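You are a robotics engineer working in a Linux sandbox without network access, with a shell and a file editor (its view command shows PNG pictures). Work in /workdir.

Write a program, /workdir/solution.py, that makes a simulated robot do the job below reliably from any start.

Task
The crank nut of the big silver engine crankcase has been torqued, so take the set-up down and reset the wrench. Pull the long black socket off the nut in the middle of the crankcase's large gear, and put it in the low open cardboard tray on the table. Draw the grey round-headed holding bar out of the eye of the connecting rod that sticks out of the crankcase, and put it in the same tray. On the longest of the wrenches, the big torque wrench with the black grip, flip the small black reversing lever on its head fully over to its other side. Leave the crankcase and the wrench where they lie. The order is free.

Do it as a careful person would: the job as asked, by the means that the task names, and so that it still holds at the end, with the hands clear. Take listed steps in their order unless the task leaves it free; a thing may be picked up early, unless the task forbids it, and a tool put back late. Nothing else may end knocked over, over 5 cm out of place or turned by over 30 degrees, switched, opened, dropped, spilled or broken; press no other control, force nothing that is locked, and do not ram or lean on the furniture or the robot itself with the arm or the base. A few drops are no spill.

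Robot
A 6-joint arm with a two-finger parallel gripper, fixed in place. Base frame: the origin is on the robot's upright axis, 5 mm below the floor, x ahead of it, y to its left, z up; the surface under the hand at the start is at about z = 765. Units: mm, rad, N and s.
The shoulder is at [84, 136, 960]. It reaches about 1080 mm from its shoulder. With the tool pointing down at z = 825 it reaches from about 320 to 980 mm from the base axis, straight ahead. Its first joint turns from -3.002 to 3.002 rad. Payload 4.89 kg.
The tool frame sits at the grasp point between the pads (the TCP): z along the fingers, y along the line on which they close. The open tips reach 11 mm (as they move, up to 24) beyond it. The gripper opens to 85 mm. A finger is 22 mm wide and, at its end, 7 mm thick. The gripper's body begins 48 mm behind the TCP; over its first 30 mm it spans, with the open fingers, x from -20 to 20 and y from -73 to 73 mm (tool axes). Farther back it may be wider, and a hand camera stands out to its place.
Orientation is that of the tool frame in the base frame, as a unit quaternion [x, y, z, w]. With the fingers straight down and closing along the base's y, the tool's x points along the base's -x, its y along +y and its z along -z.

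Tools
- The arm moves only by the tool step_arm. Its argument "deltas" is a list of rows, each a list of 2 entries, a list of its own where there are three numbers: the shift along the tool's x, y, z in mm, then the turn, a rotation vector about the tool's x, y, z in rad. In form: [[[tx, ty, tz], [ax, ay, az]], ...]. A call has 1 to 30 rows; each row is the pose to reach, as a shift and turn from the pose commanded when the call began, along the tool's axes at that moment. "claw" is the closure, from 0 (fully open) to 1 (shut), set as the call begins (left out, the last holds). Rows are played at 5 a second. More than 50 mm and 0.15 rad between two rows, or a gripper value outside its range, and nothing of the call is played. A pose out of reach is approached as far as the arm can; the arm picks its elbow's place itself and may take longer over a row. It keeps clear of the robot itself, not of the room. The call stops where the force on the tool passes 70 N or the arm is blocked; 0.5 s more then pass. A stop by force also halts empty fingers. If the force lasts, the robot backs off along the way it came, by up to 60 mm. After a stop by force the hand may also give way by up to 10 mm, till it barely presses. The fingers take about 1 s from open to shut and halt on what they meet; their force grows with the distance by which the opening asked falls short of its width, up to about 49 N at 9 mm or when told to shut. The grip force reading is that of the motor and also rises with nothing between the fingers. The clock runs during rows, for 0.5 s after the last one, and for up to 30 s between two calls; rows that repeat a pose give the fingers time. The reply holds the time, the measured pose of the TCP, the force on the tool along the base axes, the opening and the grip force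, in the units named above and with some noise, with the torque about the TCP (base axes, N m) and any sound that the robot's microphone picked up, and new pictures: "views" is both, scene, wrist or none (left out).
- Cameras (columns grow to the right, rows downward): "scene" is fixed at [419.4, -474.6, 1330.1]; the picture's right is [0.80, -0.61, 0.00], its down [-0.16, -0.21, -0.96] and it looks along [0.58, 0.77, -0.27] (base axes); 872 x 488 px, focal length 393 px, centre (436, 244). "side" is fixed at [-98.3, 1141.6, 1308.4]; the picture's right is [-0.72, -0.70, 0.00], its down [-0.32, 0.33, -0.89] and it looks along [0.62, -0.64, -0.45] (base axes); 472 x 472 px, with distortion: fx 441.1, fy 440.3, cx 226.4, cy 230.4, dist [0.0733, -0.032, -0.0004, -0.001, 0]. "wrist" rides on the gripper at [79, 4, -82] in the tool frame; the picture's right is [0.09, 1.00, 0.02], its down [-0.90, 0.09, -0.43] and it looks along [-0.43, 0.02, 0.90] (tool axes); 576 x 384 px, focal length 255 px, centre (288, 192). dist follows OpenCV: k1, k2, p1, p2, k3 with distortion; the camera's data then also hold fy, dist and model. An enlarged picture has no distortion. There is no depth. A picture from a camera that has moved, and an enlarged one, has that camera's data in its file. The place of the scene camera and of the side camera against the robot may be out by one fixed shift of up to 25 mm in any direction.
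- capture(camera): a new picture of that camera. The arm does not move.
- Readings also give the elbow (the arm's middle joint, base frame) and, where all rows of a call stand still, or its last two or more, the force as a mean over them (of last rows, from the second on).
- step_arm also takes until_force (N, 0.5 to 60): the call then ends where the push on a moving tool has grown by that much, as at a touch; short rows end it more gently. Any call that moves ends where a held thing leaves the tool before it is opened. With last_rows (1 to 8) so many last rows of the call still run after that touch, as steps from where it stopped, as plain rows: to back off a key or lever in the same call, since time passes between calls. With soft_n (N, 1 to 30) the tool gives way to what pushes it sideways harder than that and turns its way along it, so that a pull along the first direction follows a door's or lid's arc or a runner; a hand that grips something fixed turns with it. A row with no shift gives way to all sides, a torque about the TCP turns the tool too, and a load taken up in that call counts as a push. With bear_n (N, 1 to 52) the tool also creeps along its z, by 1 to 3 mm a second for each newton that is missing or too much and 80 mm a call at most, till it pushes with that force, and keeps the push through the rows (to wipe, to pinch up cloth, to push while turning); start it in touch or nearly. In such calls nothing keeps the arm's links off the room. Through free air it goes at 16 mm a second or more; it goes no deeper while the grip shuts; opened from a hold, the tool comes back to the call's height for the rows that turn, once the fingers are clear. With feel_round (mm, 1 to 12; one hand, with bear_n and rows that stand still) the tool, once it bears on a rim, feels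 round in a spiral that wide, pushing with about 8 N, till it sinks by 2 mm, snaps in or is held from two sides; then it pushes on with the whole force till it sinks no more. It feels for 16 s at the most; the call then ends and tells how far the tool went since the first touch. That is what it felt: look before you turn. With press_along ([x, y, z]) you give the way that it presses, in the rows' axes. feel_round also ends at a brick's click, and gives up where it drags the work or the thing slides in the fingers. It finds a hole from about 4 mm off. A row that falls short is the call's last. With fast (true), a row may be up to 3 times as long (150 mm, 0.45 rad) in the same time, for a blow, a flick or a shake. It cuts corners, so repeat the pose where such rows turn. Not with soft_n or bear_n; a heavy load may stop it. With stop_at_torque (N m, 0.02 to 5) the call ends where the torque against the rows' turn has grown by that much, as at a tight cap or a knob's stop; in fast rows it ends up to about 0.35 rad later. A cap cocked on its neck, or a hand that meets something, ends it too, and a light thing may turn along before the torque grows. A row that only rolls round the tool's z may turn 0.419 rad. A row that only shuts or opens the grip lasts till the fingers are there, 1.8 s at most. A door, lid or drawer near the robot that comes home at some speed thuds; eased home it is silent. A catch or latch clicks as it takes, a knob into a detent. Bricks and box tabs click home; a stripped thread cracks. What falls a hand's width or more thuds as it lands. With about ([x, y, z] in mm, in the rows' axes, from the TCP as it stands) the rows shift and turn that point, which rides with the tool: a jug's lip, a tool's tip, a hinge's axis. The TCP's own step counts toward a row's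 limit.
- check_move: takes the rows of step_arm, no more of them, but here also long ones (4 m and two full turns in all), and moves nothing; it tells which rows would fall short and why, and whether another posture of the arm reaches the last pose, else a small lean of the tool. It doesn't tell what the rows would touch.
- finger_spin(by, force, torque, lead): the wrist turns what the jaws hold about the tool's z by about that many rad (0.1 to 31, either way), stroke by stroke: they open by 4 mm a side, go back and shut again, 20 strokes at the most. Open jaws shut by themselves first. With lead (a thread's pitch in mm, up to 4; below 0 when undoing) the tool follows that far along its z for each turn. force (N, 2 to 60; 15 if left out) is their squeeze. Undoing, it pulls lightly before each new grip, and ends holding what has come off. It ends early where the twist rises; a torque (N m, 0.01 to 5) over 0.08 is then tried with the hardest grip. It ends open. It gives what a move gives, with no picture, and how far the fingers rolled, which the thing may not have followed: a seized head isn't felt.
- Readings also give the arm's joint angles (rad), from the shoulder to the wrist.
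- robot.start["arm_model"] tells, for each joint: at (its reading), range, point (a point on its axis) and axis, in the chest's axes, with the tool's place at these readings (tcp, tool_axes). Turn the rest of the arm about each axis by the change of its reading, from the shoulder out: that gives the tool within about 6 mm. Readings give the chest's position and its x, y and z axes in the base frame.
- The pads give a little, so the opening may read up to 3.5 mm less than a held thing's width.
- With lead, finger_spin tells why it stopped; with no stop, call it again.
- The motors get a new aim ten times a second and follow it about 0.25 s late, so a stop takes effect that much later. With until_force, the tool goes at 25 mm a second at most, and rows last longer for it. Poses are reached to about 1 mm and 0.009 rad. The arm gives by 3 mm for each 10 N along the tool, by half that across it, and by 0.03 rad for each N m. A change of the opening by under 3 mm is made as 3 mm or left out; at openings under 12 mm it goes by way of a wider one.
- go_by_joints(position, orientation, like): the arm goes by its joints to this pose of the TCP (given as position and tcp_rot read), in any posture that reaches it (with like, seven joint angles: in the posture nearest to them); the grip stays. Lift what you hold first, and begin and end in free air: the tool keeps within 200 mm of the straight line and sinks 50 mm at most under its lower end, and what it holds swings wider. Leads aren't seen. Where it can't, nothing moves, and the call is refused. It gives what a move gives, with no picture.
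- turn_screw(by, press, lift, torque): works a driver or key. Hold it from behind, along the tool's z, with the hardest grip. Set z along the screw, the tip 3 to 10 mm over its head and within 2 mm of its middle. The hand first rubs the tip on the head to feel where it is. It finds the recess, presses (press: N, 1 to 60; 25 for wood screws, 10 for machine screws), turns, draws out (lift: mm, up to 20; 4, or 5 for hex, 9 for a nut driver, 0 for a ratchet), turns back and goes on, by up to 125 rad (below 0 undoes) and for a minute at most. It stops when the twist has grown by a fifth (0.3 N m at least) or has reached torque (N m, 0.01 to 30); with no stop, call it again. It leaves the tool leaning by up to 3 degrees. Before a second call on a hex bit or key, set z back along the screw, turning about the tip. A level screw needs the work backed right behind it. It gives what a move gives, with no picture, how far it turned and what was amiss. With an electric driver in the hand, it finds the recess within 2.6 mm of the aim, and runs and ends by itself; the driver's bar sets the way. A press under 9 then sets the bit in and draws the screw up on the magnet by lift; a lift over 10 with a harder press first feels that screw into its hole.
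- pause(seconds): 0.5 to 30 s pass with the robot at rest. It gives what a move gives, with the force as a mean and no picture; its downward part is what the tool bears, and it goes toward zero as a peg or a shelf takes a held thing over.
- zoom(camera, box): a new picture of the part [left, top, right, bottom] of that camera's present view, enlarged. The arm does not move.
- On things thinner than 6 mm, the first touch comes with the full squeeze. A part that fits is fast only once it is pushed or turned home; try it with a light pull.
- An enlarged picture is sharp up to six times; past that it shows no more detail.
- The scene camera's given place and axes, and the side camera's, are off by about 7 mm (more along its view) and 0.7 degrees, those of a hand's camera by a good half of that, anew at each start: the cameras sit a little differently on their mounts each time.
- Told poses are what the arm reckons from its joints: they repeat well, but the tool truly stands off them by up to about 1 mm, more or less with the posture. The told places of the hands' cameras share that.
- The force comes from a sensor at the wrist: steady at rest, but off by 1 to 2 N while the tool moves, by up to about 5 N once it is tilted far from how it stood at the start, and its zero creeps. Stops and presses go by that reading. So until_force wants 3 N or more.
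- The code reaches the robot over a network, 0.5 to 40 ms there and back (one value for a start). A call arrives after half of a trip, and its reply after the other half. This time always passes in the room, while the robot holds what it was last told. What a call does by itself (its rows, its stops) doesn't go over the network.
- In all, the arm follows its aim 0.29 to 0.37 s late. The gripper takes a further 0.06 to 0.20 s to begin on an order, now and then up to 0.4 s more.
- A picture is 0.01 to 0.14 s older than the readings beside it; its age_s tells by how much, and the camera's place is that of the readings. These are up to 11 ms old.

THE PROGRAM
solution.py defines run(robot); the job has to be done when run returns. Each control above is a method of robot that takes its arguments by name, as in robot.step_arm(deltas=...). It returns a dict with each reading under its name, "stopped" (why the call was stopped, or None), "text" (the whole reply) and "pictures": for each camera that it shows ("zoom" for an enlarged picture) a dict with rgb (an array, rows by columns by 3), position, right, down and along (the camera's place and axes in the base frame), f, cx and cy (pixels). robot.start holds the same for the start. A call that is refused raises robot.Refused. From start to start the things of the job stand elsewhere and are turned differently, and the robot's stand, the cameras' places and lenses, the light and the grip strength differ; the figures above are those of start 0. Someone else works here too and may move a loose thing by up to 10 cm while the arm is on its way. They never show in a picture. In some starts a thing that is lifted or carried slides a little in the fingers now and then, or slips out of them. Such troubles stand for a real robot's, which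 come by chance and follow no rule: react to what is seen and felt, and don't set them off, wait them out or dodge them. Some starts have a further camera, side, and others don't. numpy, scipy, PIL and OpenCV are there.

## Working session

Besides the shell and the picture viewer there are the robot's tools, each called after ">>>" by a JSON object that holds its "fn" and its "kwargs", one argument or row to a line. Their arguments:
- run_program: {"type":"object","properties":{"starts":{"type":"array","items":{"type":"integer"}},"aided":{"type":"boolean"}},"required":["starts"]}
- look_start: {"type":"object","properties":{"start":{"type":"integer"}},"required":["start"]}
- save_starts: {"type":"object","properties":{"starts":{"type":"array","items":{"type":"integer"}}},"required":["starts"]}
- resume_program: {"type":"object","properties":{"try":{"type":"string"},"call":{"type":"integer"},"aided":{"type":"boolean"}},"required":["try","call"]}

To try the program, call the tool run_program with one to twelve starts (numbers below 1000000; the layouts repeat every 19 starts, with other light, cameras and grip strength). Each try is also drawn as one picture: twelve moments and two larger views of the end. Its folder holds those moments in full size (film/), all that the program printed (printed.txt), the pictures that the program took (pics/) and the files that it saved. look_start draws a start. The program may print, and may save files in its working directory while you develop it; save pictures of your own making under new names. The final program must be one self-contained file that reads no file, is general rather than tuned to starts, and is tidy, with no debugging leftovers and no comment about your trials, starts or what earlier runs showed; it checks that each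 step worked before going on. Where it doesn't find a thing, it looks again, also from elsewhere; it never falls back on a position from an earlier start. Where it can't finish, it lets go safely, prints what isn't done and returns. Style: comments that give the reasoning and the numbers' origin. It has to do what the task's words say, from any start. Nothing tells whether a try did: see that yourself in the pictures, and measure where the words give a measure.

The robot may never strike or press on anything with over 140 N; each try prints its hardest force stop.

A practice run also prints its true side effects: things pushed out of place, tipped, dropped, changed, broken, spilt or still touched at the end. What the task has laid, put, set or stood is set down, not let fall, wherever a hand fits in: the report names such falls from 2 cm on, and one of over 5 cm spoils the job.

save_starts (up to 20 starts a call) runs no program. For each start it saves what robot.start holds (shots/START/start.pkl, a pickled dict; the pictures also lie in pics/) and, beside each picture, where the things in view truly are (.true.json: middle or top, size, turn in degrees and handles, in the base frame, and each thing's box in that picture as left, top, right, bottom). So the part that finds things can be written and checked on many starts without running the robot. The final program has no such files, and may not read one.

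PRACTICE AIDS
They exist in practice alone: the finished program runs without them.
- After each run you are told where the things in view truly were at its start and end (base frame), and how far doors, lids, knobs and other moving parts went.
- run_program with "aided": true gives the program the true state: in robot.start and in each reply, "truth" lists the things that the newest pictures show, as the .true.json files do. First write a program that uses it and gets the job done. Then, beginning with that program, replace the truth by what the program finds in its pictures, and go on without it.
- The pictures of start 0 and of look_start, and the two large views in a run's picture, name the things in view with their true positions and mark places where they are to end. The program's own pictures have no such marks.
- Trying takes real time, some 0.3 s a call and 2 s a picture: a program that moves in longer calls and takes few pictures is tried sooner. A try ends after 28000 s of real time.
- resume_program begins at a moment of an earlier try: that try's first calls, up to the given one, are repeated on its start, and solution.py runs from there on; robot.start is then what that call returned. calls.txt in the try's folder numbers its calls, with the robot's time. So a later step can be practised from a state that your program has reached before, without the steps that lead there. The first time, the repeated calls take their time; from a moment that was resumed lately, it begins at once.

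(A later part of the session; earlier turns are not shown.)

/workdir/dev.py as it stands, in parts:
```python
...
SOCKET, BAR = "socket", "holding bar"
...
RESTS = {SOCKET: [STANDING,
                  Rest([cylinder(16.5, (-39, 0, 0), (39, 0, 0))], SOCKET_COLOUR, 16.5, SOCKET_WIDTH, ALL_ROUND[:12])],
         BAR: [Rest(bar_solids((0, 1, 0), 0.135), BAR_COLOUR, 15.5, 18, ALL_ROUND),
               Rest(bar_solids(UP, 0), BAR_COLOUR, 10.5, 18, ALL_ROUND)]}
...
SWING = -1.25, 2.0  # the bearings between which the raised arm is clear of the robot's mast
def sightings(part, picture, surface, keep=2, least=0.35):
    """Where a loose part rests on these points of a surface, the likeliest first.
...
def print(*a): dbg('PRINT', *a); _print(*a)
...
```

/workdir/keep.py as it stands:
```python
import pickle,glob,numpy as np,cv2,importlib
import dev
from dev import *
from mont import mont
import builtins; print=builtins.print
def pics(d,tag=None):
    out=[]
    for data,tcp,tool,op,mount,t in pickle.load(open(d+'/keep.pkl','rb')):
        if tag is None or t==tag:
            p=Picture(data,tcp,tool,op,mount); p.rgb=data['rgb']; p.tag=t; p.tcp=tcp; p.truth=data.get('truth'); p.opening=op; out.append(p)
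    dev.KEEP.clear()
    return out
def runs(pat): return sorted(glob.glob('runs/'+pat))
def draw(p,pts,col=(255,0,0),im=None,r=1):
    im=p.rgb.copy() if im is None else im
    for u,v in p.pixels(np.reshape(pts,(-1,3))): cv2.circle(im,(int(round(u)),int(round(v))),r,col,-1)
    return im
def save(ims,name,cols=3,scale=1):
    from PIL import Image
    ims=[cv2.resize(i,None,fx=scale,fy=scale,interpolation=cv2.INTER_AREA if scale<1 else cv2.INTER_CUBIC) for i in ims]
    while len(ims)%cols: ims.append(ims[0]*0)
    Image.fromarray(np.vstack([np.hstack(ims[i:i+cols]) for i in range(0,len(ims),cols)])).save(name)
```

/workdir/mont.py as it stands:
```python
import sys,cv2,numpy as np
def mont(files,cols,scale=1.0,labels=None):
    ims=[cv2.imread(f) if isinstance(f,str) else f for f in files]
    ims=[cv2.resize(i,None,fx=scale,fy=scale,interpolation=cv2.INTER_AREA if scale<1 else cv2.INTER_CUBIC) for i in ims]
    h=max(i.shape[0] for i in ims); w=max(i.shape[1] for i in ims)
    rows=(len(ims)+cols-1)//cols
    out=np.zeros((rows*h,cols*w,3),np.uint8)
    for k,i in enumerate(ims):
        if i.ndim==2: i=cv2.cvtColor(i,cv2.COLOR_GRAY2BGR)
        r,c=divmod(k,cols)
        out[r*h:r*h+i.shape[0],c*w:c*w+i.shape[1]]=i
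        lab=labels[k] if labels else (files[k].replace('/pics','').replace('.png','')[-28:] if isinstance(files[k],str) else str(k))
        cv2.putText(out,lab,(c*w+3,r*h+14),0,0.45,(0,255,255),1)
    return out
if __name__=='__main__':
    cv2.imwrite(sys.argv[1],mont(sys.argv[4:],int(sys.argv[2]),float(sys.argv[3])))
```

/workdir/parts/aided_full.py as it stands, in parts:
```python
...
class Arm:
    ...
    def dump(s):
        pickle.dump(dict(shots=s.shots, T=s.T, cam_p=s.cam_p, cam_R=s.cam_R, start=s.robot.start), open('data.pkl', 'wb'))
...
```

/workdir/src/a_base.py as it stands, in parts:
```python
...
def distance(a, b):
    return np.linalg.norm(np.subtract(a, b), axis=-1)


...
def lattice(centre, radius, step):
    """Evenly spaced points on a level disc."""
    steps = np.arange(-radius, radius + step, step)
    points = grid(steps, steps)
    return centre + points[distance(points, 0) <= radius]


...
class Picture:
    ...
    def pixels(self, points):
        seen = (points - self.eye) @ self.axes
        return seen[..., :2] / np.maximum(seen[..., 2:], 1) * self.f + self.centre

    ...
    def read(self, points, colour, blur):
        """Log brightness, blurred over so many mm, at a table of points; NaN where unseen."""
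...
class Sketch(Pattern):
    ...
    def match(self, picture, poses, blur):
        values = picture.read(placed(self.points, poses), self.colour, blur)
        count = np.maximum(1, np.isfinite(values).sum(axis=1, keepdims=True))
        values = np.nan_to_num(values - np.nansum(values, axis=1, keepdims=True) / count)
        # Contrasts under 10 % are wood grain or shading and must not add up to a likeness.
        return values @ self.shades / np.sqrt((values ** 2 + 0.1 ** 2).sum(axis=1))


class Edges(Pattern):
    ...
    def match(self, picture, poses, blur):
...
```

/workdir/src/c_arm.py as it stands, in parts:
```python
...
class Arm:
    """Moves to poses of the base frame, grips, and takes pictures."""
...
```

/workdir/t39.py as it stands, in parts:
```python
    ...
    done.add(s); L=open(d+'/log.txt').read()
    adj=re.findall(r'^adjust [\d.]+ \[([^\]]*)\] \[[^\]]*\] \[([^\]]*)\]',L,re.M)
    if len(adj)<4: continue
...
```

```bash
cd /workdir
grep -v TRUE runs/020_start135/log.txt | grep -v "aim lean 0.00" | cut -c1-210 | sed -n 1,110p; grep -c "NOT FREE" runs/020*/log.txt
```

```text
  #2 t=4.0 n=16 {} [222.3, -476.5, 1323.9] F [-1.2, 0.3, -0.2] w 85.30 g 0.10 
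crankcase swing [(0.7348598163673076, array([ 235.2 , -784.37,  921.5 ,    4.23])), (0.4764265413675808, array([ 301.23, -625.44,  921.5 ,    2.45]))]
  #5 t=8.5 n=11 {} [279.4, -715.4, 1112.8] F [-0.7, 0.2, -1.3] w 85.30 g 0.10 
holes [0, 1, 2, 3, 4, 5, 6, 7, 8]
adjust 0.06 [ 233.89 -790.86  914.5 ] [-0.    0.    0.    0.85  0.08 -0.16] [ -476.86  -291.21 -2007.85]
  #8 t=13.5 n=17 {} [287.4, -717.1, 1101.5] F [-1.6, 0.8, 0.5] w 85.30 g 0.10 
holes [0, 1, 2, 3, 4, 5, 6, 8]
adjust 0.10 [ 233.15 -791.15  914.83] [-0.31 -1.14 -0.15  0.98  1.26  0.3 ] [ -474.12  -289.75 -2008.49]
NOT FREE [ 225.86 -670.8  1090.65] (row 29: joint 6 at its end (1 is at the shoulder); short by 2.0 mm and 1.641 rad; another posture of the arm reaches th
NOT FREE [ 225.86 -670.8  1090.65] (row 29: joint 6 at its end (1 is at the shoulder); short by 2.0 mm and 1.641 rad; another posture of the arm reaches th
aim lean 0.08 [ 0.21 -0.98  0.  ] [ 1.09 -0.07 -0.22]
  #13 t=21.1 n=30 {} [223.9, -659.1, 1083.3] F [-1.9, 0.1, 0.1] w 85.30 g 0.00 
  #14 t=22.0 n=1 {} [223.9, -659.1, 1083.2] F [-1.7, 0.3, 0.1] w 85.30 g 0.10 
holes [0, 1, 2, 3, 4, 6, 7, 8]
adjust 0.09 [ 234.36 -790.1   919.26] [ 1.4  -0.89 -4.53  0.18  1.16  1.06] [ -473.51  -288.61 -2009.76]
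  #17 t=27.2 n=18 {} [135.0, -686.2, 1078.0] F [-0.8, 0.0, 0.3] w 85.30 g 0.10 
holes [0, 1, 2, 3, 4, 6, 7, 8]
adjust 0.13 [ 234.34 -790.05  919.59] [ 1.13 -0.74 -5.01  1.47  0.5   3.14] [ -472.22  -286.3  -2012.52]
socket top 0.64 [-1.92  0.99 86.87  0.  ]
bar hole 0.92 [-0.31 -0.09  0.    0.  ]
  #19 t=29.1 n=2 {} [135.1, -686.0, 1102.4] F [-0.4, 0.3, 0.4] w 85.30 g 0.20 
  #21 t=32.0 n=11 {} [221.7, -476.3, 1322.3] F [-0.5, -0.2, -0.1] w 85.30 g 0.10 
tray swing [(0.5852615281414434, array([ 646.79, -495.25,  763.09,    2.94])), (0.4936947569617591, array([ 676.6 , -493.17,  763.09,    1.24]))]
overview 0.52 [ 663.19 -492.17  763.09    1.37    0.98]
  #24 t=36.5 n=14 {} [631.3, -460.0, 1176.6] F [-1.6, 0.8, -0.6] w 85.30 g 0.20 
tray 0.54 [ 663.84 -489.84  763.09    1.39    0.99]
  #26 t=40.8 n=16 {} [280.2, -708.1, 1103.4] F [-2.0, 0.5, 0.5] w 85.30 g 0.00 
  #27 t=42.0 n=3 {} [279.2, -706.5, 1051.7] F [-2.3, 0.4, -0.3] w 85.30 g 0.20 
check case 0.48 [0.83 0.71 0.   0.  ]
  #29 t=44.2 n=5 {'claw': 0.3529411764705882} [279.1, -706.5, 1051.7] F [-2.2, 0.8, -0.5] w 55.10 g 0.00 
  #30 t=48.9 n=20 {'until_force': 8} [250.7, -761.9, 980.7] F [-1.8, 1.1, 0.1] w 55.10 g 0.10 
  #31 t=51.6 n=5 {'claw': 1.0} [250.3, -761.7, 981.1] F [-4.6, 2.3, 0.8] w 35.60 g 39.30 
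  #32 t=54.9 n=13 {'until_force': 55} [262.5, -738.0, 1033.8] F [-2.4, 0.8, -2.5] w 35.60 g 39.00 
  #33 t=56.3 n=4 {} [279.2, -706.2, 1105.9] F [-2.7, 1.0, -2.8] w 35.60 g 38.80 
spot at 24.00 -42.00 1.00
  #34 t=61.0 n=20 {} [586.8, -517.7, 1102.8] F [-0.8, 0.3, -2.1] w 35.60 g 38.90 
  #35 t=62.7 n=5 {} [587.0, -518.7, 996.6] F [-0.6, 0.1, -1.7] w 35.60 g 38.70 
check_tray 0.34 [ 649.9  -475.79  763.09    2.95    0.92]
  #37 t=65.2 n=4 {} [572.5, -516.2, 1055.0] F [-1.5, 0.2, -2.4] w 35.60 g 38.40 
  #38 t=66.5 n=3 {} [572.4, -515.9, 1103.2] F [-1.0, 0.3, -2.3] w 35.10 g 38.60 
  #40 t=68.6 n=7 {} [651.7, -428.7, 1183.0] F [-0.3, 0.3, -2.3] w 35.10 g 39.00 
tray 0.54 [ 663.32 -488.97  763.09    1.4     0.99]
  #42 t=72.7 n=12 {} [681.3, -536.1, 897.4] F [-0.4, 1.0, -2.3] w 35.10 g 38.70 
  #43 t=77.7 n=30 {'until_force': 3.5} [681.2, -535.6, 826.5] F [-0.7, 1.0, -1.4] w 35.10 g 38.90 ["stopped in row 22: the force on the tool changed by as much as was asked; the commanded pose now lies on the r
H 59.41 60
  #44 t=79.9 n=5 {'claw': 0.43529411764705883} [681.3, -535.6, 826.5] F [-1.0, 1.1, 1.1] w 48.10 g 0.10 
  #45 t=81.2 n=3 {} [664.8, -533.0, 884.5] F [-0.1, -0.2, 0.6] w 48.10 g 0.00 
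  #46 t=83.7 n=9 {} [666.0, -532.0, 1103.0] F [-1.3, 1.3, -0.3] w 48.10 g 0.10 
  #48 t=85.8 n=7 {} [630.1, -458.8, 1175.8] F [-0.9, 0.4, -0.2] w 48.10 g 0.00 
tray 0.58 [ 663.19 -490.05  763.09    1.39    0.99]
spot socket [(0.59, 0, array([ 682.93, -534.48,  806.09,   -0.  ])), (0.2, 1, array([ 612.93, -407.15,  783.59,    2.94])), (0.19, 1, array([ 699.6 , -550.5 ,  783.59,    2.4 ]))]
  #50 t=91.3 n=18 {} [151.6, -746.1, 1103.1] F [-0.6, -0.2, -0.9] w 48.10 g 0.00 
  #51 t=92.8 n=4 {} [151.4, -745.8, 1040.9] F [-1.1, 0.9, -0.1] w 48.10 g 0.10 
check case 0.72 [ 0.95 -0.96  0.    0.  ]
  #53 t=94.7 n=5 {'claw': 0.5176470588235293} [151.5, -745.8, 1040.9] F [-1.1, 0.6, 0.2] w 40.80 g 0.10 
  #54 t=99.6 n=21 {'until_force': 8} [151.5, -746.0, 945.3] F [-0.5, 0.1, -0.1] w 40.80 g 0.10 
  #55 t=101.9 n=5 {'claw': 1.0} [150.4, -745.6, 945.5] F [-3.6, 1.6, 0.5] w 20.80 g 38.80 
  #56 t=105.4 n=14 {'until_force': 55} [167.9, -717.7, 994.9] F [-1.0, 0.2, -2.3] w 20.80 g 38.70 
  #57 t=106.9 n=4 {} [190.7, -679.7, 1062.3] F [-0.6, 0.4, -3.0] w 20.80 g 38.50 
spot at -0.00 36.00 6.00
  #58 t=108.2 n=3 {} [190.6, -679.9, 1103.1] F [-0.1, 1.2, -2.5] w 20.80 g 38.60 
  #59 t=112.7 n=19 {} [600.6, -442.1, 1103.5] F [-0.4, 0.5, -2.7] w 20.80 g 38.50 
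  #60 t=114.3 n=5 {} [601.0, -441.5, 996.9] F [-0.3, 0.4, -1.4] w 20.80 g 38.40 
check_tray 0.41 [ 646.05 -494.19  763.09    2.96    0.92]
  #62 t=116.6 n=3 {} [585.0, -439.5, 1054.9] F [-0.2, 0.3, -1.3] w 20.80 g 38.90 
  #63 t=117.9 n=3 {} [585.4, -439.2, 1103.1] F [-0.3, 0.7, -1.3] w 20.80 g 38.70 
  #65 t=120.0 n=7 {} [650.8, -428.6, 1183.5] F [-0.1, 0.4, -2.4] w 20.80 g 39.10 
tray 0.59 [ 663.54 -488.77  763.09    1.39    0.99]
  #67 t=123.7 n=10 {} [656.7, -451.3, 922.3] F [-0.5, 0.2, -1.2] w 20.80 g 38.50 
  #68 t=126.7 n=30 {'until_force': 3.5} [656.2, -451.6, 885.0] F [-1.1, 0.9, -1.2] w 20.80 g 38.60 ["stopped in row 12: the force on the tool changed by as much as was asked; the commanded pose now lies on the 
H 117.91 85
  #69 t=128.4 n=5 {'claw': 0.7764705882352941} [656.3, -451.7, 885.4] F [-1.3, 1.1, -1.3] w 20.80 g 20.20 
  #70 t=134.1 n=25 {'until_force': 16} [574.4, -437.5, 814.6] F [-1.8, 1.3, 2.9] w 20.80 g 7.70 ["stopped in row 21: the force on the tool changed by as much as was asked; the commanded pose now lies on the row
H 47.51
  #71 t=137.0 n=5 {'claw': 0.5294117647058824} [574.3, -437.3, 814.6] F [-0.8, 1.1, 0.0] w 40.80 g 0.10 
  #72 t=138.3 n=3 {} [560.2, -434.0, 872.1] F [0.2, 0.5, -0.4] w 40.80 g 0.10 
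  #73 t=140.8 n=9 {} [559.8, -433.6, 1103.4] F [-0.3, 0.1, -0.3] w 40.80 g 0.00 
  #75 t=142.9 n=7 {} [631.7, -458.1, 1175.2] F [-0.5, 0.6, 0.3] w 40.80 g 0.10 
tray 0.56 [ 642.99 -488.64  763.09    1.48    0.99]
spot socket [(0.65, 0, array([ 668.44, -531.29,  806.09,    0.  ])), (0.29, 1, array([ 683.34, -548.46,  783.59,    2.26])), (0.22, 1, array([ 581.12, -410.38,  783.59,    2.97]))]
spot holding bar [(0.2, 1, array([ 639.08, -449.76,  777.59,    2.9 ])), (0.17, 0, array([ 611.17, -442.8 ,  782.59,    6.09])), (0.14, 1, array([ 582.78, -436.9 ,  777.59,   -0.2 ]))]
PRINT Setback: the holding bar does not show in the tray.
  #77 t=146.9 n=0 {'seconds': 1.5} [631.7, -458.1, 1175.3] F [-0.6, 0.5, 0.4] w 40.80 g 0.10 
  #78 t=148.8 n=5 {'claw': 0.4023529411764706} [631.7, -458.1, 1175.3] F [-0.7, 0.9, 0.0] w 50.80 g 0.10 
  #79 t=151.1 n=5 {'claw': 0.0} [631.7, -458.1, 1175.3] F [-0.5, 0.6, -0.4] w 85.30 g 0.00 
  #81 t=154.7 n=14 {} [280.4, -722.7, 1110.9] F [0.1, 0.6, -0.5] w 85.30 g 0.00 
holes [0, 1, 2, 3, 4, 5, 6, 7, 8]
adjust 0.08 [ 233.82 -790.75  914.56] [-0.    0.    0.    0.35 -0.13 -0.13] [ -474.95  -289.51 -2008.99]
  #84 t=159.7 n=17 {} [287.2, -716.3, 1101.1] F [-1.3, 0.7, 0.4] w 85.30 g 0.00 
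holes [0, 1, 2, 3, 4, 5, 6, 8]
adjust 0.09 [ 232.91 -791.05  914.95] [-0.22 -1.05 -0.12  0.07  0.23  0.1 ] [ -473.1   -288.68 -2009.17]
NOT FREE [ 225.61 -670.9  1090.91] (row 29: joint 6 at its end (1 is at the shoulder); short by 2.0 mm and 1.641 rad; another posture of the arm reaches th
NOT FREE [ 225.61 -670.9  1090.91] (row 29: joint 6 at its end (1 is at the shoulder); short by 2.0 mm and 1.641 rad; another posture of the arm reaches th
aim lean 0.08 [ 0.21 -0.98  0.  ] [ 1.09 -0.07 -0.22]
  #89 t=167.3 n=30 {} [223.8, -659.8, 1084.0] F [-2.0, 0.5, 0.3] w 85.30 g 0.00 
  #90 t=168.2 n=1 {} [223.7, -658.5, 1084.0] F [-1.4, 0.4, -0.3] w 85.30 g 0.10 
holes [0, 1, 2, 3, 4, 5, 6, 7, 8]
adjust 0.09 [ 234.38 -789.76  920.23] [ 1.81 -0.85 -5.27 -0.81  0.46  0.48] [ -473.12  -288.64 -2009.56]
  #93 t=173.4 n=18 {} [134.3, -686.2, 1078.0] F [0.5, 1.1, 0.6] w 85.30 g 0.00 
holes [0, 1, 2, 3, 4, 6, 7, 8]
adjust 0.13 [ 234.27 -789.96  919.86] [ 1.47 -1.17 -4.96  0.03  1.54  2.4 ] [ -471.77  -285.72 -2012.17]
socket top 0.13 [-16.36  -7.44  78.25   0.  ]
bar hole 0.40 [-7.81  1.96  0.    0.  ]
  #95 t=175.4 n=2 {} [134.6, -686.2, 1103.0] F [-1.1, 1.0, 0.7] w 85.30 g 0.00 
  #97 t=179.5 n=17 {} [612.1, -459.2, 1176.8] F [-1.1, 0.5, -0.1] w 85.30 g 0.00 
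tray 0.56 [ 642.01 -489.56  763.36    1.47    0.99]
spot socket [(0.61, 0, array([ 667.32, -531.53,  806.36,   -0.02])), (0.29, 1, array([ 584.64, -411.38,  783.86,    3.02])), (0.24, 1, array([ 683.55, -547.94,  783.86,    2.36]))]
spot holding bar [(0.23, 0, array([ 625.46, -446.4 ,  782.86,    6.09])), (0.2, 1, array([ 638.2 , -450.69,  777.86,    2.88])), (0.15, 1, array([ 585.65, -438.17,  777.86,   -0.22]))]
  #100 t=184.8 n=14 {} [222.6, -477.7, 1323.7] F [-0.3, 0.4, -0.5] w 85.30 g 0.00 
spot holding bar [(0.22, 1, array([ -14.67, -840.61,  773.86,    4.67])), (0.22, 1, array([ -12.1 , -780.9 ,  773.86,    4.67])), (0.2, 0, array([ -14.2 , -844.6 ,  778.86,    1.52]))]
runs/020_start128/log.txt:2
runs/020_start135/log.txt:20
runs/020_start138/log.txt:2
runs/020_start143/log.txt:2
runs/020_start146/log.txt:4
runs/020_start173/log.txt:2
```

```bash
cd /workdir && cat > t44.py <<'EOF'
from keep import *
P=pics('runs/020_start135')
print([ (i,p.tag) for i,p in enumerate(P)][:60])
T=[p for p in P if p.tag in('tray','check_tray')][:6]
save([cv2.resize(p.rgb,(576,384)) for p in T],'v/a.png',3,0.85)
EOF
python t44.py
```

```text
[(0, ''), (1, 'overview'), (2, 'case'), (3, 'case'), (4, 'case'), (5, 'case'), (6, 'overview'), (7, 'tray'), (8, 'check_case'), (9, 'check_tray'), (10, 'tray'), (11, 'tray'), (12, 'check_case'), (13, 'check_tray'), (14, 'tray'), (15, 'tray'), (16, 'case'), (17, 'case'), (18, 'case'), (19, 'case'), (20, 'tray'), (21, 'overview'), (22, 'overview'), (23, 'fallen'), (24, 'case'), (25, 'case'), (26, 'case'), (27, 'case'), (28, 'tray'), (29, 'overview'), (30, 'overview'), (31, 'overview'), (32, 'fallen'), (33, 'case'), (34, 'case'), (35, 'case'), (36, 'case'), (37, 'tray'), (38, 'overview'), (39, 'overview'), (40, 'fallen'), (41, 'case'), (42, 'case'),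 (43, 'case'), (44, 'case'), (45, 'tray'), (46, 'overview'), (47, 'overview'), (48, 'overview'), (49, 'fallen'), (50, 'overview'), (51, 'fallen'), (52, 'fallen'), (53, 'overview'), (54, 'head'), (55, 'head_near'), (56, 'head')]
```

View /workdir/v/a.png

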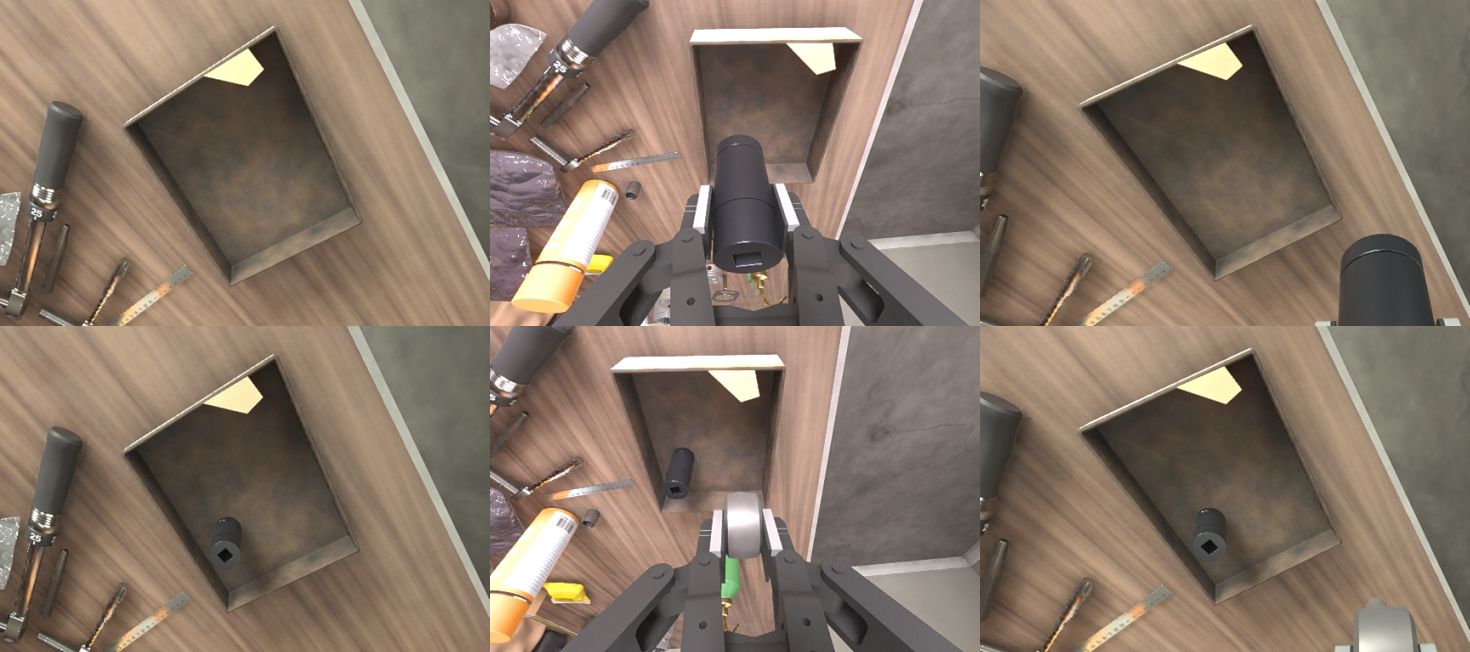

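```bash
cd /workdir && grep -v TRUE runs/020_start135/log.txt | grep -E "spot|new\?|PRINT|stopped|NOT FREE.*body" | cut -c1-230 | sed -n 14,70p; cat > t44.py <<'EOF'
from keep import *
P=pics('runs/020_start135')
T=[P[i] for i in (15,23,32,49,51,52)]
save([cv2.resize(p.rgb,(576,384)) for p in T],'v/a.png',3,0.85)
EOF
python t44.py
```

```text
new? [ 711.76 -703.12  778.86    1.52] [0.26667295753592307, 0.23623195824052856]
spot holding bar [(0.38, 0, array([ 720.13, -698.26,  778.86,    4.71])), (0.35, 0, array([ 720.11, -708.03,  778.86,    4.71])), (0.3, 1, array([ 720.04, -693.63,  773.86,    4.72]))]
new? [ 720.13 -698.26  778.86    4.71] [-0.14982073877126661, -0.09819404896978054]
PRINT Setback: the holding bar lies out of reach.
spot socket [(0.63, 0, array([ 668.25, -532.69,  806.1 ,   -0.  ])), (0.26, 1, array([ 683.73, -547.35,  783.6 ,    2.4 ])), (0.23, 1, array([ 583.49, -410.89,  783.6 ,    2.98]))]
spot holding bar [(0.23, 0, array([ 625.35, -446.17,  782.6 ,    6.08])), (0.19, 1, array([ 635.54, -449.07,  777.6 ,    2.89])), (0.17, 1, array([ 583.81, -437.57,  777.6 ,   -0.22]))]
spot holding bar [(0.22, 0, array([ 520.63, -670.17,  778.6 ,    2.02])), (0.22, 1, array([ -14.29, -838.74,  773.6 ,    4.67])), (0.19, 1, array([ -16.25, -887.1 ,  773.6 ,    1.53]))]
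spot holding bar [(0.24, 0, array([ 711.92, -705.88,  778.6 ,    1.54])), (0.22, 1, array([ -11.58, -852.42,  773.6 ,    4.67])), (0.21, 1, array([  -7.45, -737.12,  773.6 ,    4.7 ]))]
spot holding bar [(0.32, 0, array([ 516.2 , -667.67,  778.6 ,    2.09])), (0.2, 1, array([ 535.82, -495.71,  773.6 ,    4.59])), (0.19, 1, array([ 388.35, -716.12,  773.6 ,    2.69]))]
new? [ 516.2  -667.67  778.6     2.09] [0.5331687854347982, 0.4900916150360386]
spot holding bar [(0.42, 0, array([ 506.65, -646.1 ,  778.6 ,    5.16])), (0.38, 1, array([ 506.91, -644.68,  773.6 ,    5.11])), (0.24, 0, array([ 518.11, -665.22,  778.6 ,    5.11]))]
new? [ 506.65 -646.1   778.6     5.16] [0.586262609904409, 0.557809808224937]
new? [ 506.91 -644.68  773.6     5.11] [0.4973286747199306, 0.4990719356944845]
  #153 t=290.2 n=19 {'until_force': 8} [502.1, -634.8, 816.9] F [-0.4, 0.6, 1.3] w 31.30 g 1.00 ["stopped in row 16: the force on the tool changed by as much as was asked; the commanded pose now lies on the row's line, as far alon
PRINT Setback: the hand met something on its way to the holding bar.
spot socket [(0.65, 0, array([ 668.69, -532.47,  806.14,    0.  ])), (0.25, 1, array([ 583.41, -411.52,  783.64,    2.98])), (0.22, 1, array([ 684.73, -546.42,  783.64,    2.45]))]
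spot holding bar [(0.25, 0, array([ 626.71, -446.42,  782.64,    6.09])), (0.2, 1, array([ 636.37, -449.6 ,  777.64,    2.89])), (0.18, 1, array([ 584.25, -437.67,  777.64,   -0.19]))]
spot holding bar [(0.22, 1, array([ -14.38, -841.77,  773.64,    4.67])), (0.2, 1, array([ -11.27, -773.52,  773.64,    4.68])), (0.2, 1, array([ 186.35, -611.9 ,  773.64,    5.87]))]
spot holding bar [(0.3, 0, array([ 712.2 , -700.65,  778.64,    1.58])), (0.23, 1, array([ -12.26, -852.1 ,  773.64,    4.67])), (0.23, 1, array([ 538.07, -493.37,  773.64,    4.61]))]
new? [ 712.2  -700.65  778.64    1.58] [0.3487978329373561, 0.3276178204479414]
spot holding bar [(0.35, 0, array([ 720.42, -707.78,  778.64,    4.7 ])), (0.35, 0, array([ 720.45, -707.66,  778.64,    4.7 ])), (0.32, 1, array([ 720.13, -716.35,  773.64,    4.71]))]
new? [ 720.42 -707.78  778.64    4.7 ] [-0.1708511253048278, -0.11860885567753592]
PRINT Setback: the holding bar lies out of reach.
spot socket [(0.65, 0, array([ 668.75, -531.83,  805.91,   -0.02])), (0.27, 1, array([ 684.51, -547.24,  783.41,    2.41])), (0.23, 1, array([ 583.25, -411.16,  783.41,    2.99]))]
spot holding bar [(0.23, 0, array([ 625.27, -445.69,  782.41,    6.08])), (0.21, 1, array([ 585.87, -437.54,  777.41,   -0.2 ])), (0.18, 1, array([ 639.01, -450.21,  777.41,    2.87]))]
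spot holding bar [(0.26, 1, array([ 515.35, -659.19,  773.41,    2.13])), (0.23, 1, array([ -16.26, -844.9 ,  773.41,    4.69])), (0.2, 1, array([ -12.25, -772.79,  773.41,    4.69]))]
new? [ 515.35 -659.19  773.41    2.13] [0.5546801829193413, 0.6048302725644972]
spot holding bar [(0.26, 1, array([ 522.18, -679.84,  773.41,    2.1 ])), (0.22, 1, array([ -11.91, -849.61,  773.41,    4.67])), (0.21, 1, array([ 537.51, -495.04,  773.41,    4.61]))]
new? [ 522.18 -679.84  773.41    2.1 ] [0.6588135629461369, 0.619677613085154]
spot holding bar [(0.31, 1, array([ 536.33, -489.16,  773.41,    4.58])), (0.23, 0, array([ 509.01, -654.57,  778.41,    2.11])), (0.19, 1, array([ 534.79, -499.  ,  773.41,    4.59]))]
new? [ 536.33 -489.16  773.41    4.58] [-0.56244360443249, -0.5693133909701645]
spot holding bar [(0.13, 0, array([ 532.21, -456.63,  778.41,    4.  ])), (0.12, 1, array([ 526.6 , -465.97,  773.41,    0.85])), (0.08, 0, array([ 532.47, -476.32,  778.41,    1.27]))]
spot holding bar [(0.3, 1, array([ 539.99, -432.55,  773.41,    1.5 ])), (0.26, 1, array([ 714.48, -673.93,  773.41,    4.69])), (0.18, 1, array([ 585.13, -454.4 ,  773.41,    0.03]))]
new? [ 539.99 -432.55  773.41    1.5 ] [-0.2555489599815186, -0.2563904209229467]
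spot holding bar [(0.26, 0, array([ 591.31, -438.92,  778.41,    6.1 ])), (0.15, 1, array([ 582.16, -436.88,  773.41,   -0.21])), (0.1, 0, array([ 548.63, -428.71,  778.41,    2.89]))]
new? [ 714.48 -673.93  773.41    4.69] [0.3035305060272344, 0.303912485114255]
spot holding bar [(0.39, 0, array([ 720.39, -694.01,  778.41,    4.7 ])), (0.34, 0, array([ 720.27, -680.82,  778.41,    4.7 ])), (0.3, 1, array([ 719.77, -692.66,  773.41,    4.71]))]
new? [ 720.39 -694.01  778.41    4.7 ] [-0.19633425857103745, -0.17511369008742622]
PRINT Setback: the holding bar lies out of reach.
  #257 t=472.5 n=20 {'until_force': 4} [449.7, -750.3, 811.4] F [-0.4, 0.3, 0.6] w 15.90 g 0.10 ["stopped in row 17: the force on the tool changed by as much as was asked; the commanded pose now lies on the row's line, as far alon
PRINT Not done: the holding bar is not seen in the tray.
```

View /workdir/v/a.png

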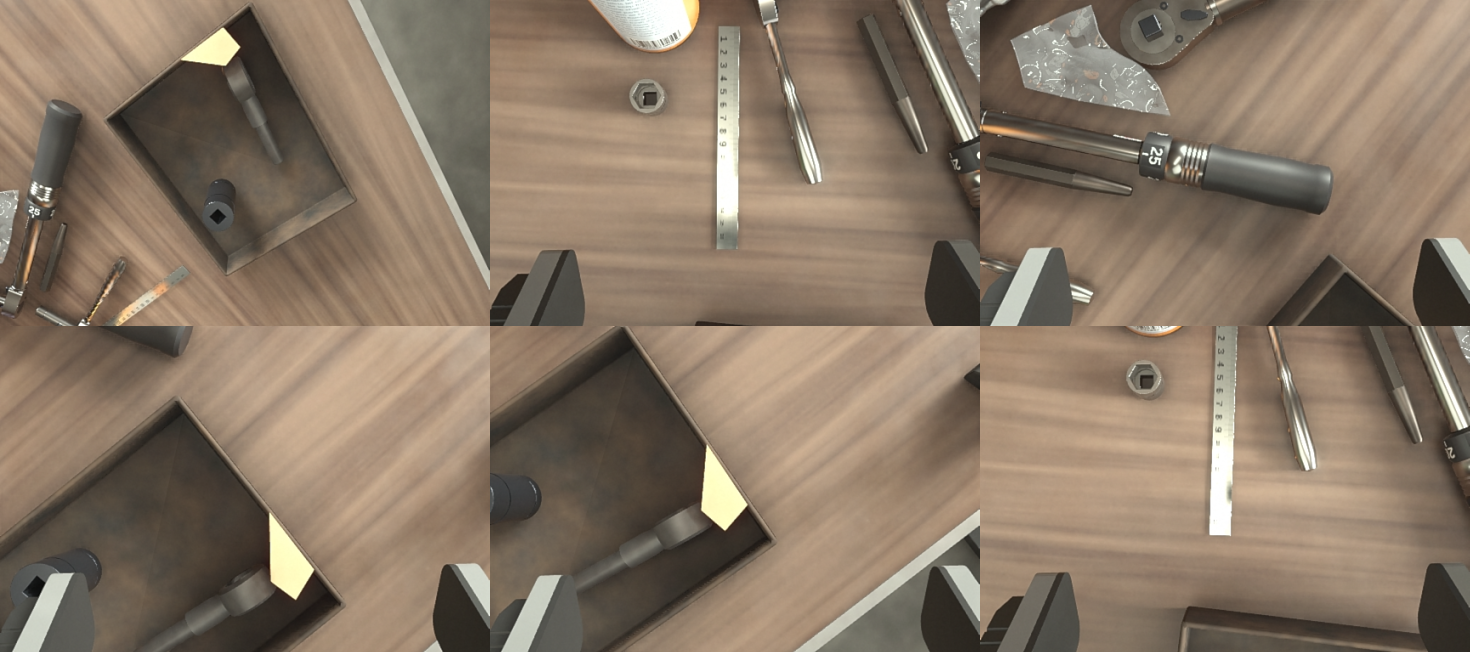

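```bash
cd /workdir && cat > t45.py <<'EOF'
from keep import *
import sys
def held(p):
    # the region between the fingers, resampled on the tool's y-z plane
    tool=p.tool; ys=np.arange(-45,45,0.4); 
    eye=(p.told_eye-p.tcp)@tool
    zs=np.arange(95,-25,-0.4)
    G=np.array([[p.tcp+tool@(0,y,z) for y in ys] for z in zs])
    return cv2.remap(p.rgb,p.pixels(G).astype(np.float32),None,cv2.INTER_CUBIC)
if __name__=='__main__':
  ims=[]
  for d in ('runs/020_start135','runs/020_start173','runs/020_start146'):
    for i,p in enumerate(pics(d)[:22]):
        if p.tag in('tray','check_tray') and p.opening<37: ims.append(held(p)); print(d,i,p.tag,p.opening)
  save(ims,'v/a.png',len(ims) if len(ims)<7 else (len(ims)+1)//2,1)
EOF
python t45.py
```

```text
runs/020_start135 9 check_tray 35.6
runs/020_start135 10 tray 35.1
runs/020_start135 13 check_tray 20.8
runs/020_start135 14 tray 20.8
runs/020_start173 9 check_tray 35.5
runs/020_start173 12 check_tray 20.7
runs/020_start146 11 check_tray 35.6
runs/020_start146 12 tray 35.6
runs/020_start146 15 check_tray 20.9
runs/020_start146 16 tray 20.9
```

View /workdir/v/a.png

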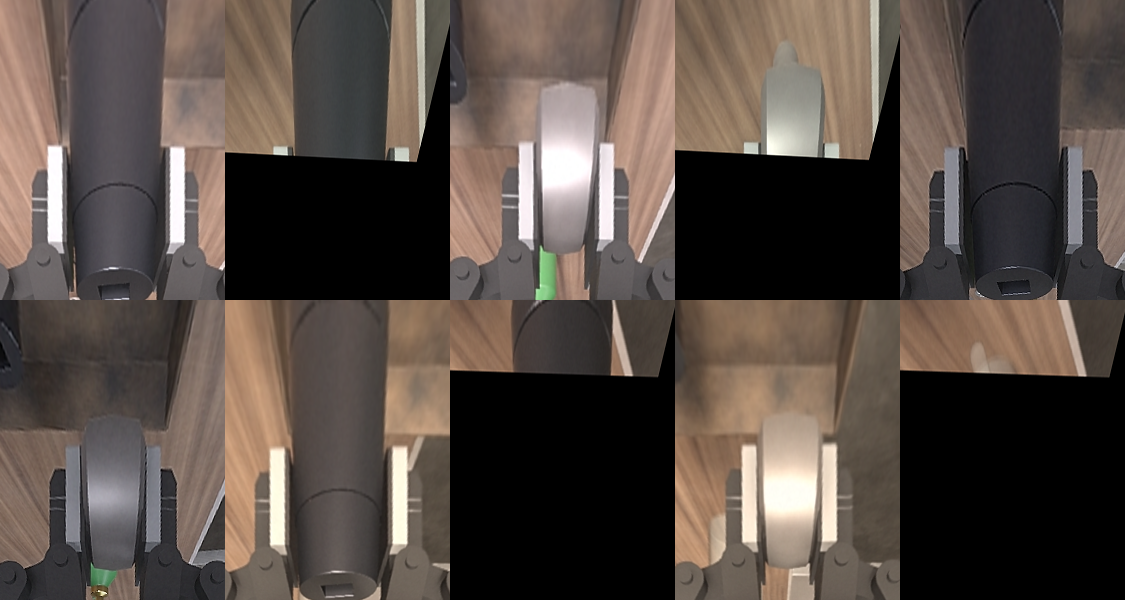

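```bash
cd /workdir && for d in runs/0{08,09,10,12,20}_start*; do echo -n "$d: "; grep -E "^H |^touch" $d/log.txt | awk '{printf "%s ", $2}'; echo -n " | g "; grep -E "w 2[01]\.[0-9]+ g" $d/log.txt | sed 's/.* w \([0-9.]*\) g \([0-9.]*\).*/\1\/\2/' | head -1 | tr '\n' ' '; echo -n " trays after bar: "; awk '/w 2[01]\.[0-9]+ g/{f=1} /^H /{f=0} f&&/^tray /{n++} END{print n+0}' $d/log.txt; done; grep -v TRUE runs/020_start146/log.txt | grep -A22 "w 20.[0-9]0 g" | cut -c1-150 | head -30
```

```text
runs/008_start101: 57.69 87.89 32.29 24.62  | g 20.70/80.50  trays after bar: 1
runs/008_start102: 58.21 87.51 32.71 23.84  | g 21.20/74.80  trays after bar: 1
runs/008_start103: 59.12 88.62 34.72 26.50  | g 20.90/92.80  trays after bar: 1
runs/009_start104: 59.65 87.35 33.35 24.59  | g 21.20/85.50  trays after bar: 1
runs/009_start105: 59.35 112.05 41.65 24.90  | g 21.20/81.60  trays after bar: 1
runs/009_start106: 58.01 95.01 35.41 24.69  | g 20.70/83.10  trays after bar: 1
runs/009_start107: 58.21 95.01 35.91 25.28  | g 21.20/46.00  trays after bar: 1
runs/009_start108: 58.02 88.52 35.22 23.55  | g 21.40/33.30  trays after bar: 1
runs/009_start109: 58.68 102.18 37.88  | g 20.80/90.90  trays after bar: 1
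runs/009_start110: 59.28 87.68 33.48 23.86  | g 20.70/75.70  trays after bar: 1
runs/009_start111: 58.85 86.85 33.35 23.19  | g 20.80/93.40  trays after bar: 1
runs/010_start109: 59.16 88.66 36.16 24.25  | g 20.80/90.70  trays after bar: 3
runs/010_start200003: 58.15 93.95 36.75 23.96  | g 20.80/74.90  trays after bar: 0
runs/010_start311111: 59.93 80.53 32.33 24.71  | g 20.90/86.30  trays after bar: 0
runs/010_start420007: 59.52 80.72 33.52 24.65  | g 20.70/88.80  trays after bar: 0
runs/010_start533333: 58.42 92.72 34.62 25.51  | g 21.10/35.70  trays after bar: 3
runs/010_start640001: 59.51 80.31 33.41 24.73  | g 20.80/68.00  trays after bar: 0
runs/010_start755555: 59.63 94.73 38.33 23.66  | g 20.70/74.20  trays after bar: 0
runs/010_start860002: 58.86 81.16 34.56 24.40  | g 20.80/48.60  trays after bar: 0
runs/012_start118: 58.41 84.21 35.01 -0.22  | g 20.80/84.60  trays after bar: 0
runs/012_start119: 59.56 84.26 33.96 -0.13  | g 20.90/20.70  trays after bar: 0
runs/012_start120: 60.03 80.63 33.43 1.47  | g 21.20/29.10  trays after bar: 0
runs/012_start121: 58.75 79.45 32.75 0.98  | g 20.90/66.90  trays after bar: 0
runs/012_start122: 58.75 79.75 33.25 0.41  | g 20.90/69.70  trays after bar: 0
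runs/012_start123: 59.75 92.85 36.45 1.40  | g 21.10/47.40  trays after bar: 1
runs/020_start128: 58.28 79.58 33.08 1.08  | g 21.30/24.20  trays after bar: 0
runs/020_start135: 59.41 117.91 47.51 0.05  | g 20.80/38.80  trays after bar: 1
runs/020_start138: 58.50 94.70 26.10 1.55  | g 20.90/80.60  trays after bar: 0
runs/020_start143: 58.62 88.52 34.72 1.51  | g 21.20/82.90  trays after bar: 1
runs/020_start146: 58.24 80.84 33.64 0.54  | g 20.90/78.60  trays after bar: 1
runs/020_start173: 59.23 80.23 32.83 1.44  | g 20.70/42.20  trays after bar: 0
  #63 t=109.8 n=5 {'claw': 1.0} [630.8, 562.4, 944.2] F [2.3, -4.5, 0.9] w 20.90 g 78.60 
  #64 t=113.0 n=13 {'until_force': 55} [597.6, 558.1, 994.0] F [0.4, 0.1, -1.8] w 20.90 g 78.70 
  #65 t=114.4 n=4 {} [553.5, 549.9, 1060.5] F [-0.2, -0.5, -1.4] w 20.90 g 78.80 
spot at 0.00 42.00 12.00
  #66 t=115.6 n=3 {} [553.9, 550.0, 1102.2] F [0.1, -0.4, -2.1] w 20.90 g 78.50 
  #67 t=120.2 n=20 {} [129.7, 498.0, 1101.5] F [0.1, 0.6, -1.5] w 20.90 g 78.60 
  #68 t=121.8 n=5 {} [130.1, 498.9, 996.5] F [-0.2, -0.2, -1.4] w 20.90 g 79.20 
check_tray 0.39 [135.25 569.68 762.46   2.25   0.95]
  #70 t=124.1 n=4 {} [139.9, 486.1, 1054.7] F [-0.4, -0.1, -1.9] w 20.90 g 78.50 
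  #71 t=125.3 n=3 {} [139.5, 486.4, 1102.4] F [0.1, -0.1, -2.0] w 20.90 g 78.20 
aim lean 0.00 [0.1  0.99 0.  ] [0.1  0.99 0.  ]
  #73 t=127.8 n=9 {} [76.8, 541.5, 1191.2] F [-0.4, 0.6, -1.4] w 20.90 g 79.20 
tray 0.57 [117.81 581.4  762.46   0.68   1.02]
  #75 t=131.6 n=11 {} [96.2, 542.4, 922.1] F [-0.2, 0.1, -0.8] w 20.90 g 78.70 
  #76 t=136.6 n=30 {'until_force': 3.5} [96.0, 542.5, 847.3] F [0.1, 0.0, -0.9] w 20.90 g 78.50 ["stopped in row 23: the force on the tool changed by 
H 80.84 85
  #77 t=138.2 n=5 {'claw': 0.7764705882352941} [96.5, 542.0, 847.4] F [0.1, 0.2, -1.7] w 20.90 g 23.50 
  #78 t=142.7 n=25 {'until_force': 16} [109.8, 524.8, 800.1] F [0.1, -0.1, -0.8] w 20.90 g 22.20 ["stopped in row 20: the force on the tool changed by
H 33.64
  #79 t=144.7 n=5 {'claw': 0.5294117647058824} [109.6, 524.9, 800.1] F [-0.1, 0.0, 0.4] w 40.50 g 0.00 
  #80 t=145.9 n=3 {} [119.0, 512.0, 858.1] F [0.0, 0.4, 0.5] w 40.50 g 0.10 
  #81 t=148.5 n=10 {} [119.2, 512.5, 1102.7] F [-0.1, 0.2, 0.2] w 40.50 g 0.00 
aim lean 0.00 [0.1 1.  0. ] [0.1 1.  0. ]
  #83 t=150.9 n=9 {} [108.9, 543.8, 1183.9] F [0.0, 0.1, 0.1] w 40.50 g 0.10 
tray 0.55 [118.65 580.28 762.46   0.68   1.02]
spot holding bar [(0.45, 0, array([ 94.05, 551.01, 781.96,   2.23])), (0.25, 1, array([ 87.32, 559.14, 776.96,   5.33])), (0.24, 1, array([139.85, 616
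spot socket [(0.63, 0, array([137.65, 626.49, 805.46,   0.03])), (0.27, 1, array([141.19, 647.47, 782.96,   1.44])), (0.19, 1, array([105.39, 478.28, 
  #85 t=155.2 n=5 {'claw': 0.0} [108.9, 543.8, 1183.9] F [0.1, -0.1, -0.1] w 84.70 g 0.00 
aim lean 0.00 [0.64 0.77 0.  ] [0.64 0.77 0.  ]
  #87 t=158.2 n=12 {} [383.4, 394.2, 1330.2] F [0.3, 0.0, 0.7] w 84.70 g 0.10 
```

```bash
cd /workdir
for d in runs/01[345]_start*; do echo "$d"; python - "$d" <<'EOF'
import sys,re
L=open(sys.argv[1]+'/log.txt').read().split('\n')
true={}
import numpy as np
for i,l in enumerate(L):
    m=re.match(r'\s+TRUE (deep socket|crank holding bar) \[([^\]]*)\]',l)
    if m: true['socket' if 'sock' in m[1] else 'holding bar']=np.array(eval(m[2]))
    m=re.match(r'spot (socket|holding bar) \[\(([\d.]+), (\d), array\(\[([^\]]*)\]',l)
    if m and float(m[2])>0.3:
        p=np.array(eval(m[4])); d=np.linalg.norm(p[:2]-true[m[1]][:2]) if m[1] in true else -1
        print(f"{m[1][0]}{m[3]}:{m[2]}{'T' if 0<=d<20 else 'f'}",end=' ')
print()
EOF
done
```

```text
runs/013_start112
s1:0.59T s1:0.72T s1:0.66T s1:0.67T h1:0.49T h1:0.45T s1:0.7T h1:0.49T h1:0.45T s1:0.7T h1:0.44T h1:0.41T s1:0.68T h1:0.49T h1:0.39T 
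runs/013_start114
s1:0.59T s1:0.77T s1:0.69T s1:0.69T h1:0.48T 
runs/013_start115
s1:0.52T s1:0.7T s1:0.6T s1:0.6T h0:0.61T 
runs/013_start117
s1:0.45f s1:0.41f s1:0.5f s1:0.45f s1:0.47f s1:0.48f s1:0.4f s1:0.35f s1:0.33f s1:0.34f s1:0.42f s1:0.4f s1:0.39f s1:0.39f s1:0.49f s1:0.53f s1:0.42f s1:0.32f s1:0.32f s1:0.34f s1:0.47f s1:0.37f s1:0.5f s1:0.33f s1:0.45f s1:0.47f s1:0.43f s1:0.32f s1:0.46f s1:0.47f s1:0.45f s1:0.39f s1:0.43f s1:0.49f s1:0.51f s1:0.43f s1:0.35f s1:0.47f h0:0.57T 
runs/013_start124
s1:0.57T s1:0.8T s1:0.59T s1:0.8T s1:0.57T s1:0.81T s1:0.63T h0:0.59T s1:0.63T 
runs/013_start125
s1:0.66T s1:0.56T s1:0.67T s1:0.57T s1:0.7T s1:0.62T h0:0.43T 
runs/014_start112
s1:0.36f s1:0.36f s1:0.62T s1:0.71T s1:0.71T h1:0.35T h1:0.4T s1:0.68T h1:0.45T h1:0.37T s1:0.72T h1:0.66T 
runs/014_start114
s0:0.31f s1:0.54T s1:0.72T s1:0.72T s1:0.7T h0:0.37T s1:0.72T h1:0.6T 
runs/014_start125
s1:0.54f s1:0.54T s1:0.54T s1:0.54T s1:0.53T s1:0.55T s1:0.53T s1:0.54T h0:0.41T h1:0.55T 
runs/014_start126
s1:0.6T s1:0.69T s1:0.7T s1:0.68T h1:0.52T s1:0.71T h1:0.63T 
runs/014_start127
s1:0.37f s1:0.32f s1:0.41f s1:0.69T h1:0.41T h1:0.56T h1:0.62T 
runs/015_start125
s1:0.51f s1:0.4f s1:0.36f s1:0.43f s1:0.36f s0:0.35f s0:0.36f s1:0.31f s1:0.49f s1:0.45f s1:0.5f s1:0.35f s1:0.54f s1:0.38f s1:0.5f s1:0.51f s1:0.36f s1:0.51f s1:0.46f s1:0.35f s1:0.43f s1:0.42f s0:0.33f s1:0.37f s1:0.36f s1:0.48f s1:0.42f s1:0.49f s1:0.35f s1:0.45f s1:0.36f s1:0.46f s1:0.36f s1:0.32f s1:0.31f h0:0.47T h1:0.48T h1:0.56T 
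runs/015_start127
s1:0.49T s1:0.57T s1:0.61T s1:0.6T h1:0.4T h1:0.48T h1:0.64T s1:0.6T 
runs/015_start128
s1:0.64T s1:0.71T s0:0.32f h1:0.38f 
runs/015_start129
```

```bash
cd /workdir && cat > t46.py <<'EOF'
from keep import *
import re,sys
out=[]
for d in runs('01[345]_start*')+['runs/020_start135']:
    if d.endswith('015_start129'): continue
    P=pics(d); log=open(d+'/log.txt').read()
    table=float(re.findall(r'^adjust [\d.]+ \[([^\]]*)\]',log,re.M)[3].split()[2])-156.5
    k=[p.tag for p in P].index('check_case'); first=[i for i in range(k) if P[i].tag=='overview']
    T=lattice(np.array([60,0,table]),1000,6); n={'overview':0,'fallen':0}
    for i,p in enumerate(P):
        if i>k and p.tag in n and n[p.tag]<(4 if p.tag=='overview' else 8):
            n[p.tag]+=1
            for part,name in ((SOCKET,'deep socket'),(BAR,'crank holding bar')):
                if p.truth is None: t=np.array([668,-533] if part==SOCKET else [623,-445])
                else: t=next((np.array(x['centre'][:2]) for x in p.truth if x['name']==name),np.array([1e4,1e4]))
                for s in sightings(part,p,T,keep=4,least=0.25): out.append((d,i,p.tag,first,part,s.score,s.pose,RESTS[part].index(s.rest),distance(s.pose[:2],t)))
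            p.layers={}
    print(d,len(out),flush=True)
pickle.dump(out,open('v/cands.pkl','wb'))
EOF
timeout 570 python t46.py 2>&1 | tail -3
```

```text
runs/015_start127 315
runs/015_start128 324
runs/020_start135 362
```

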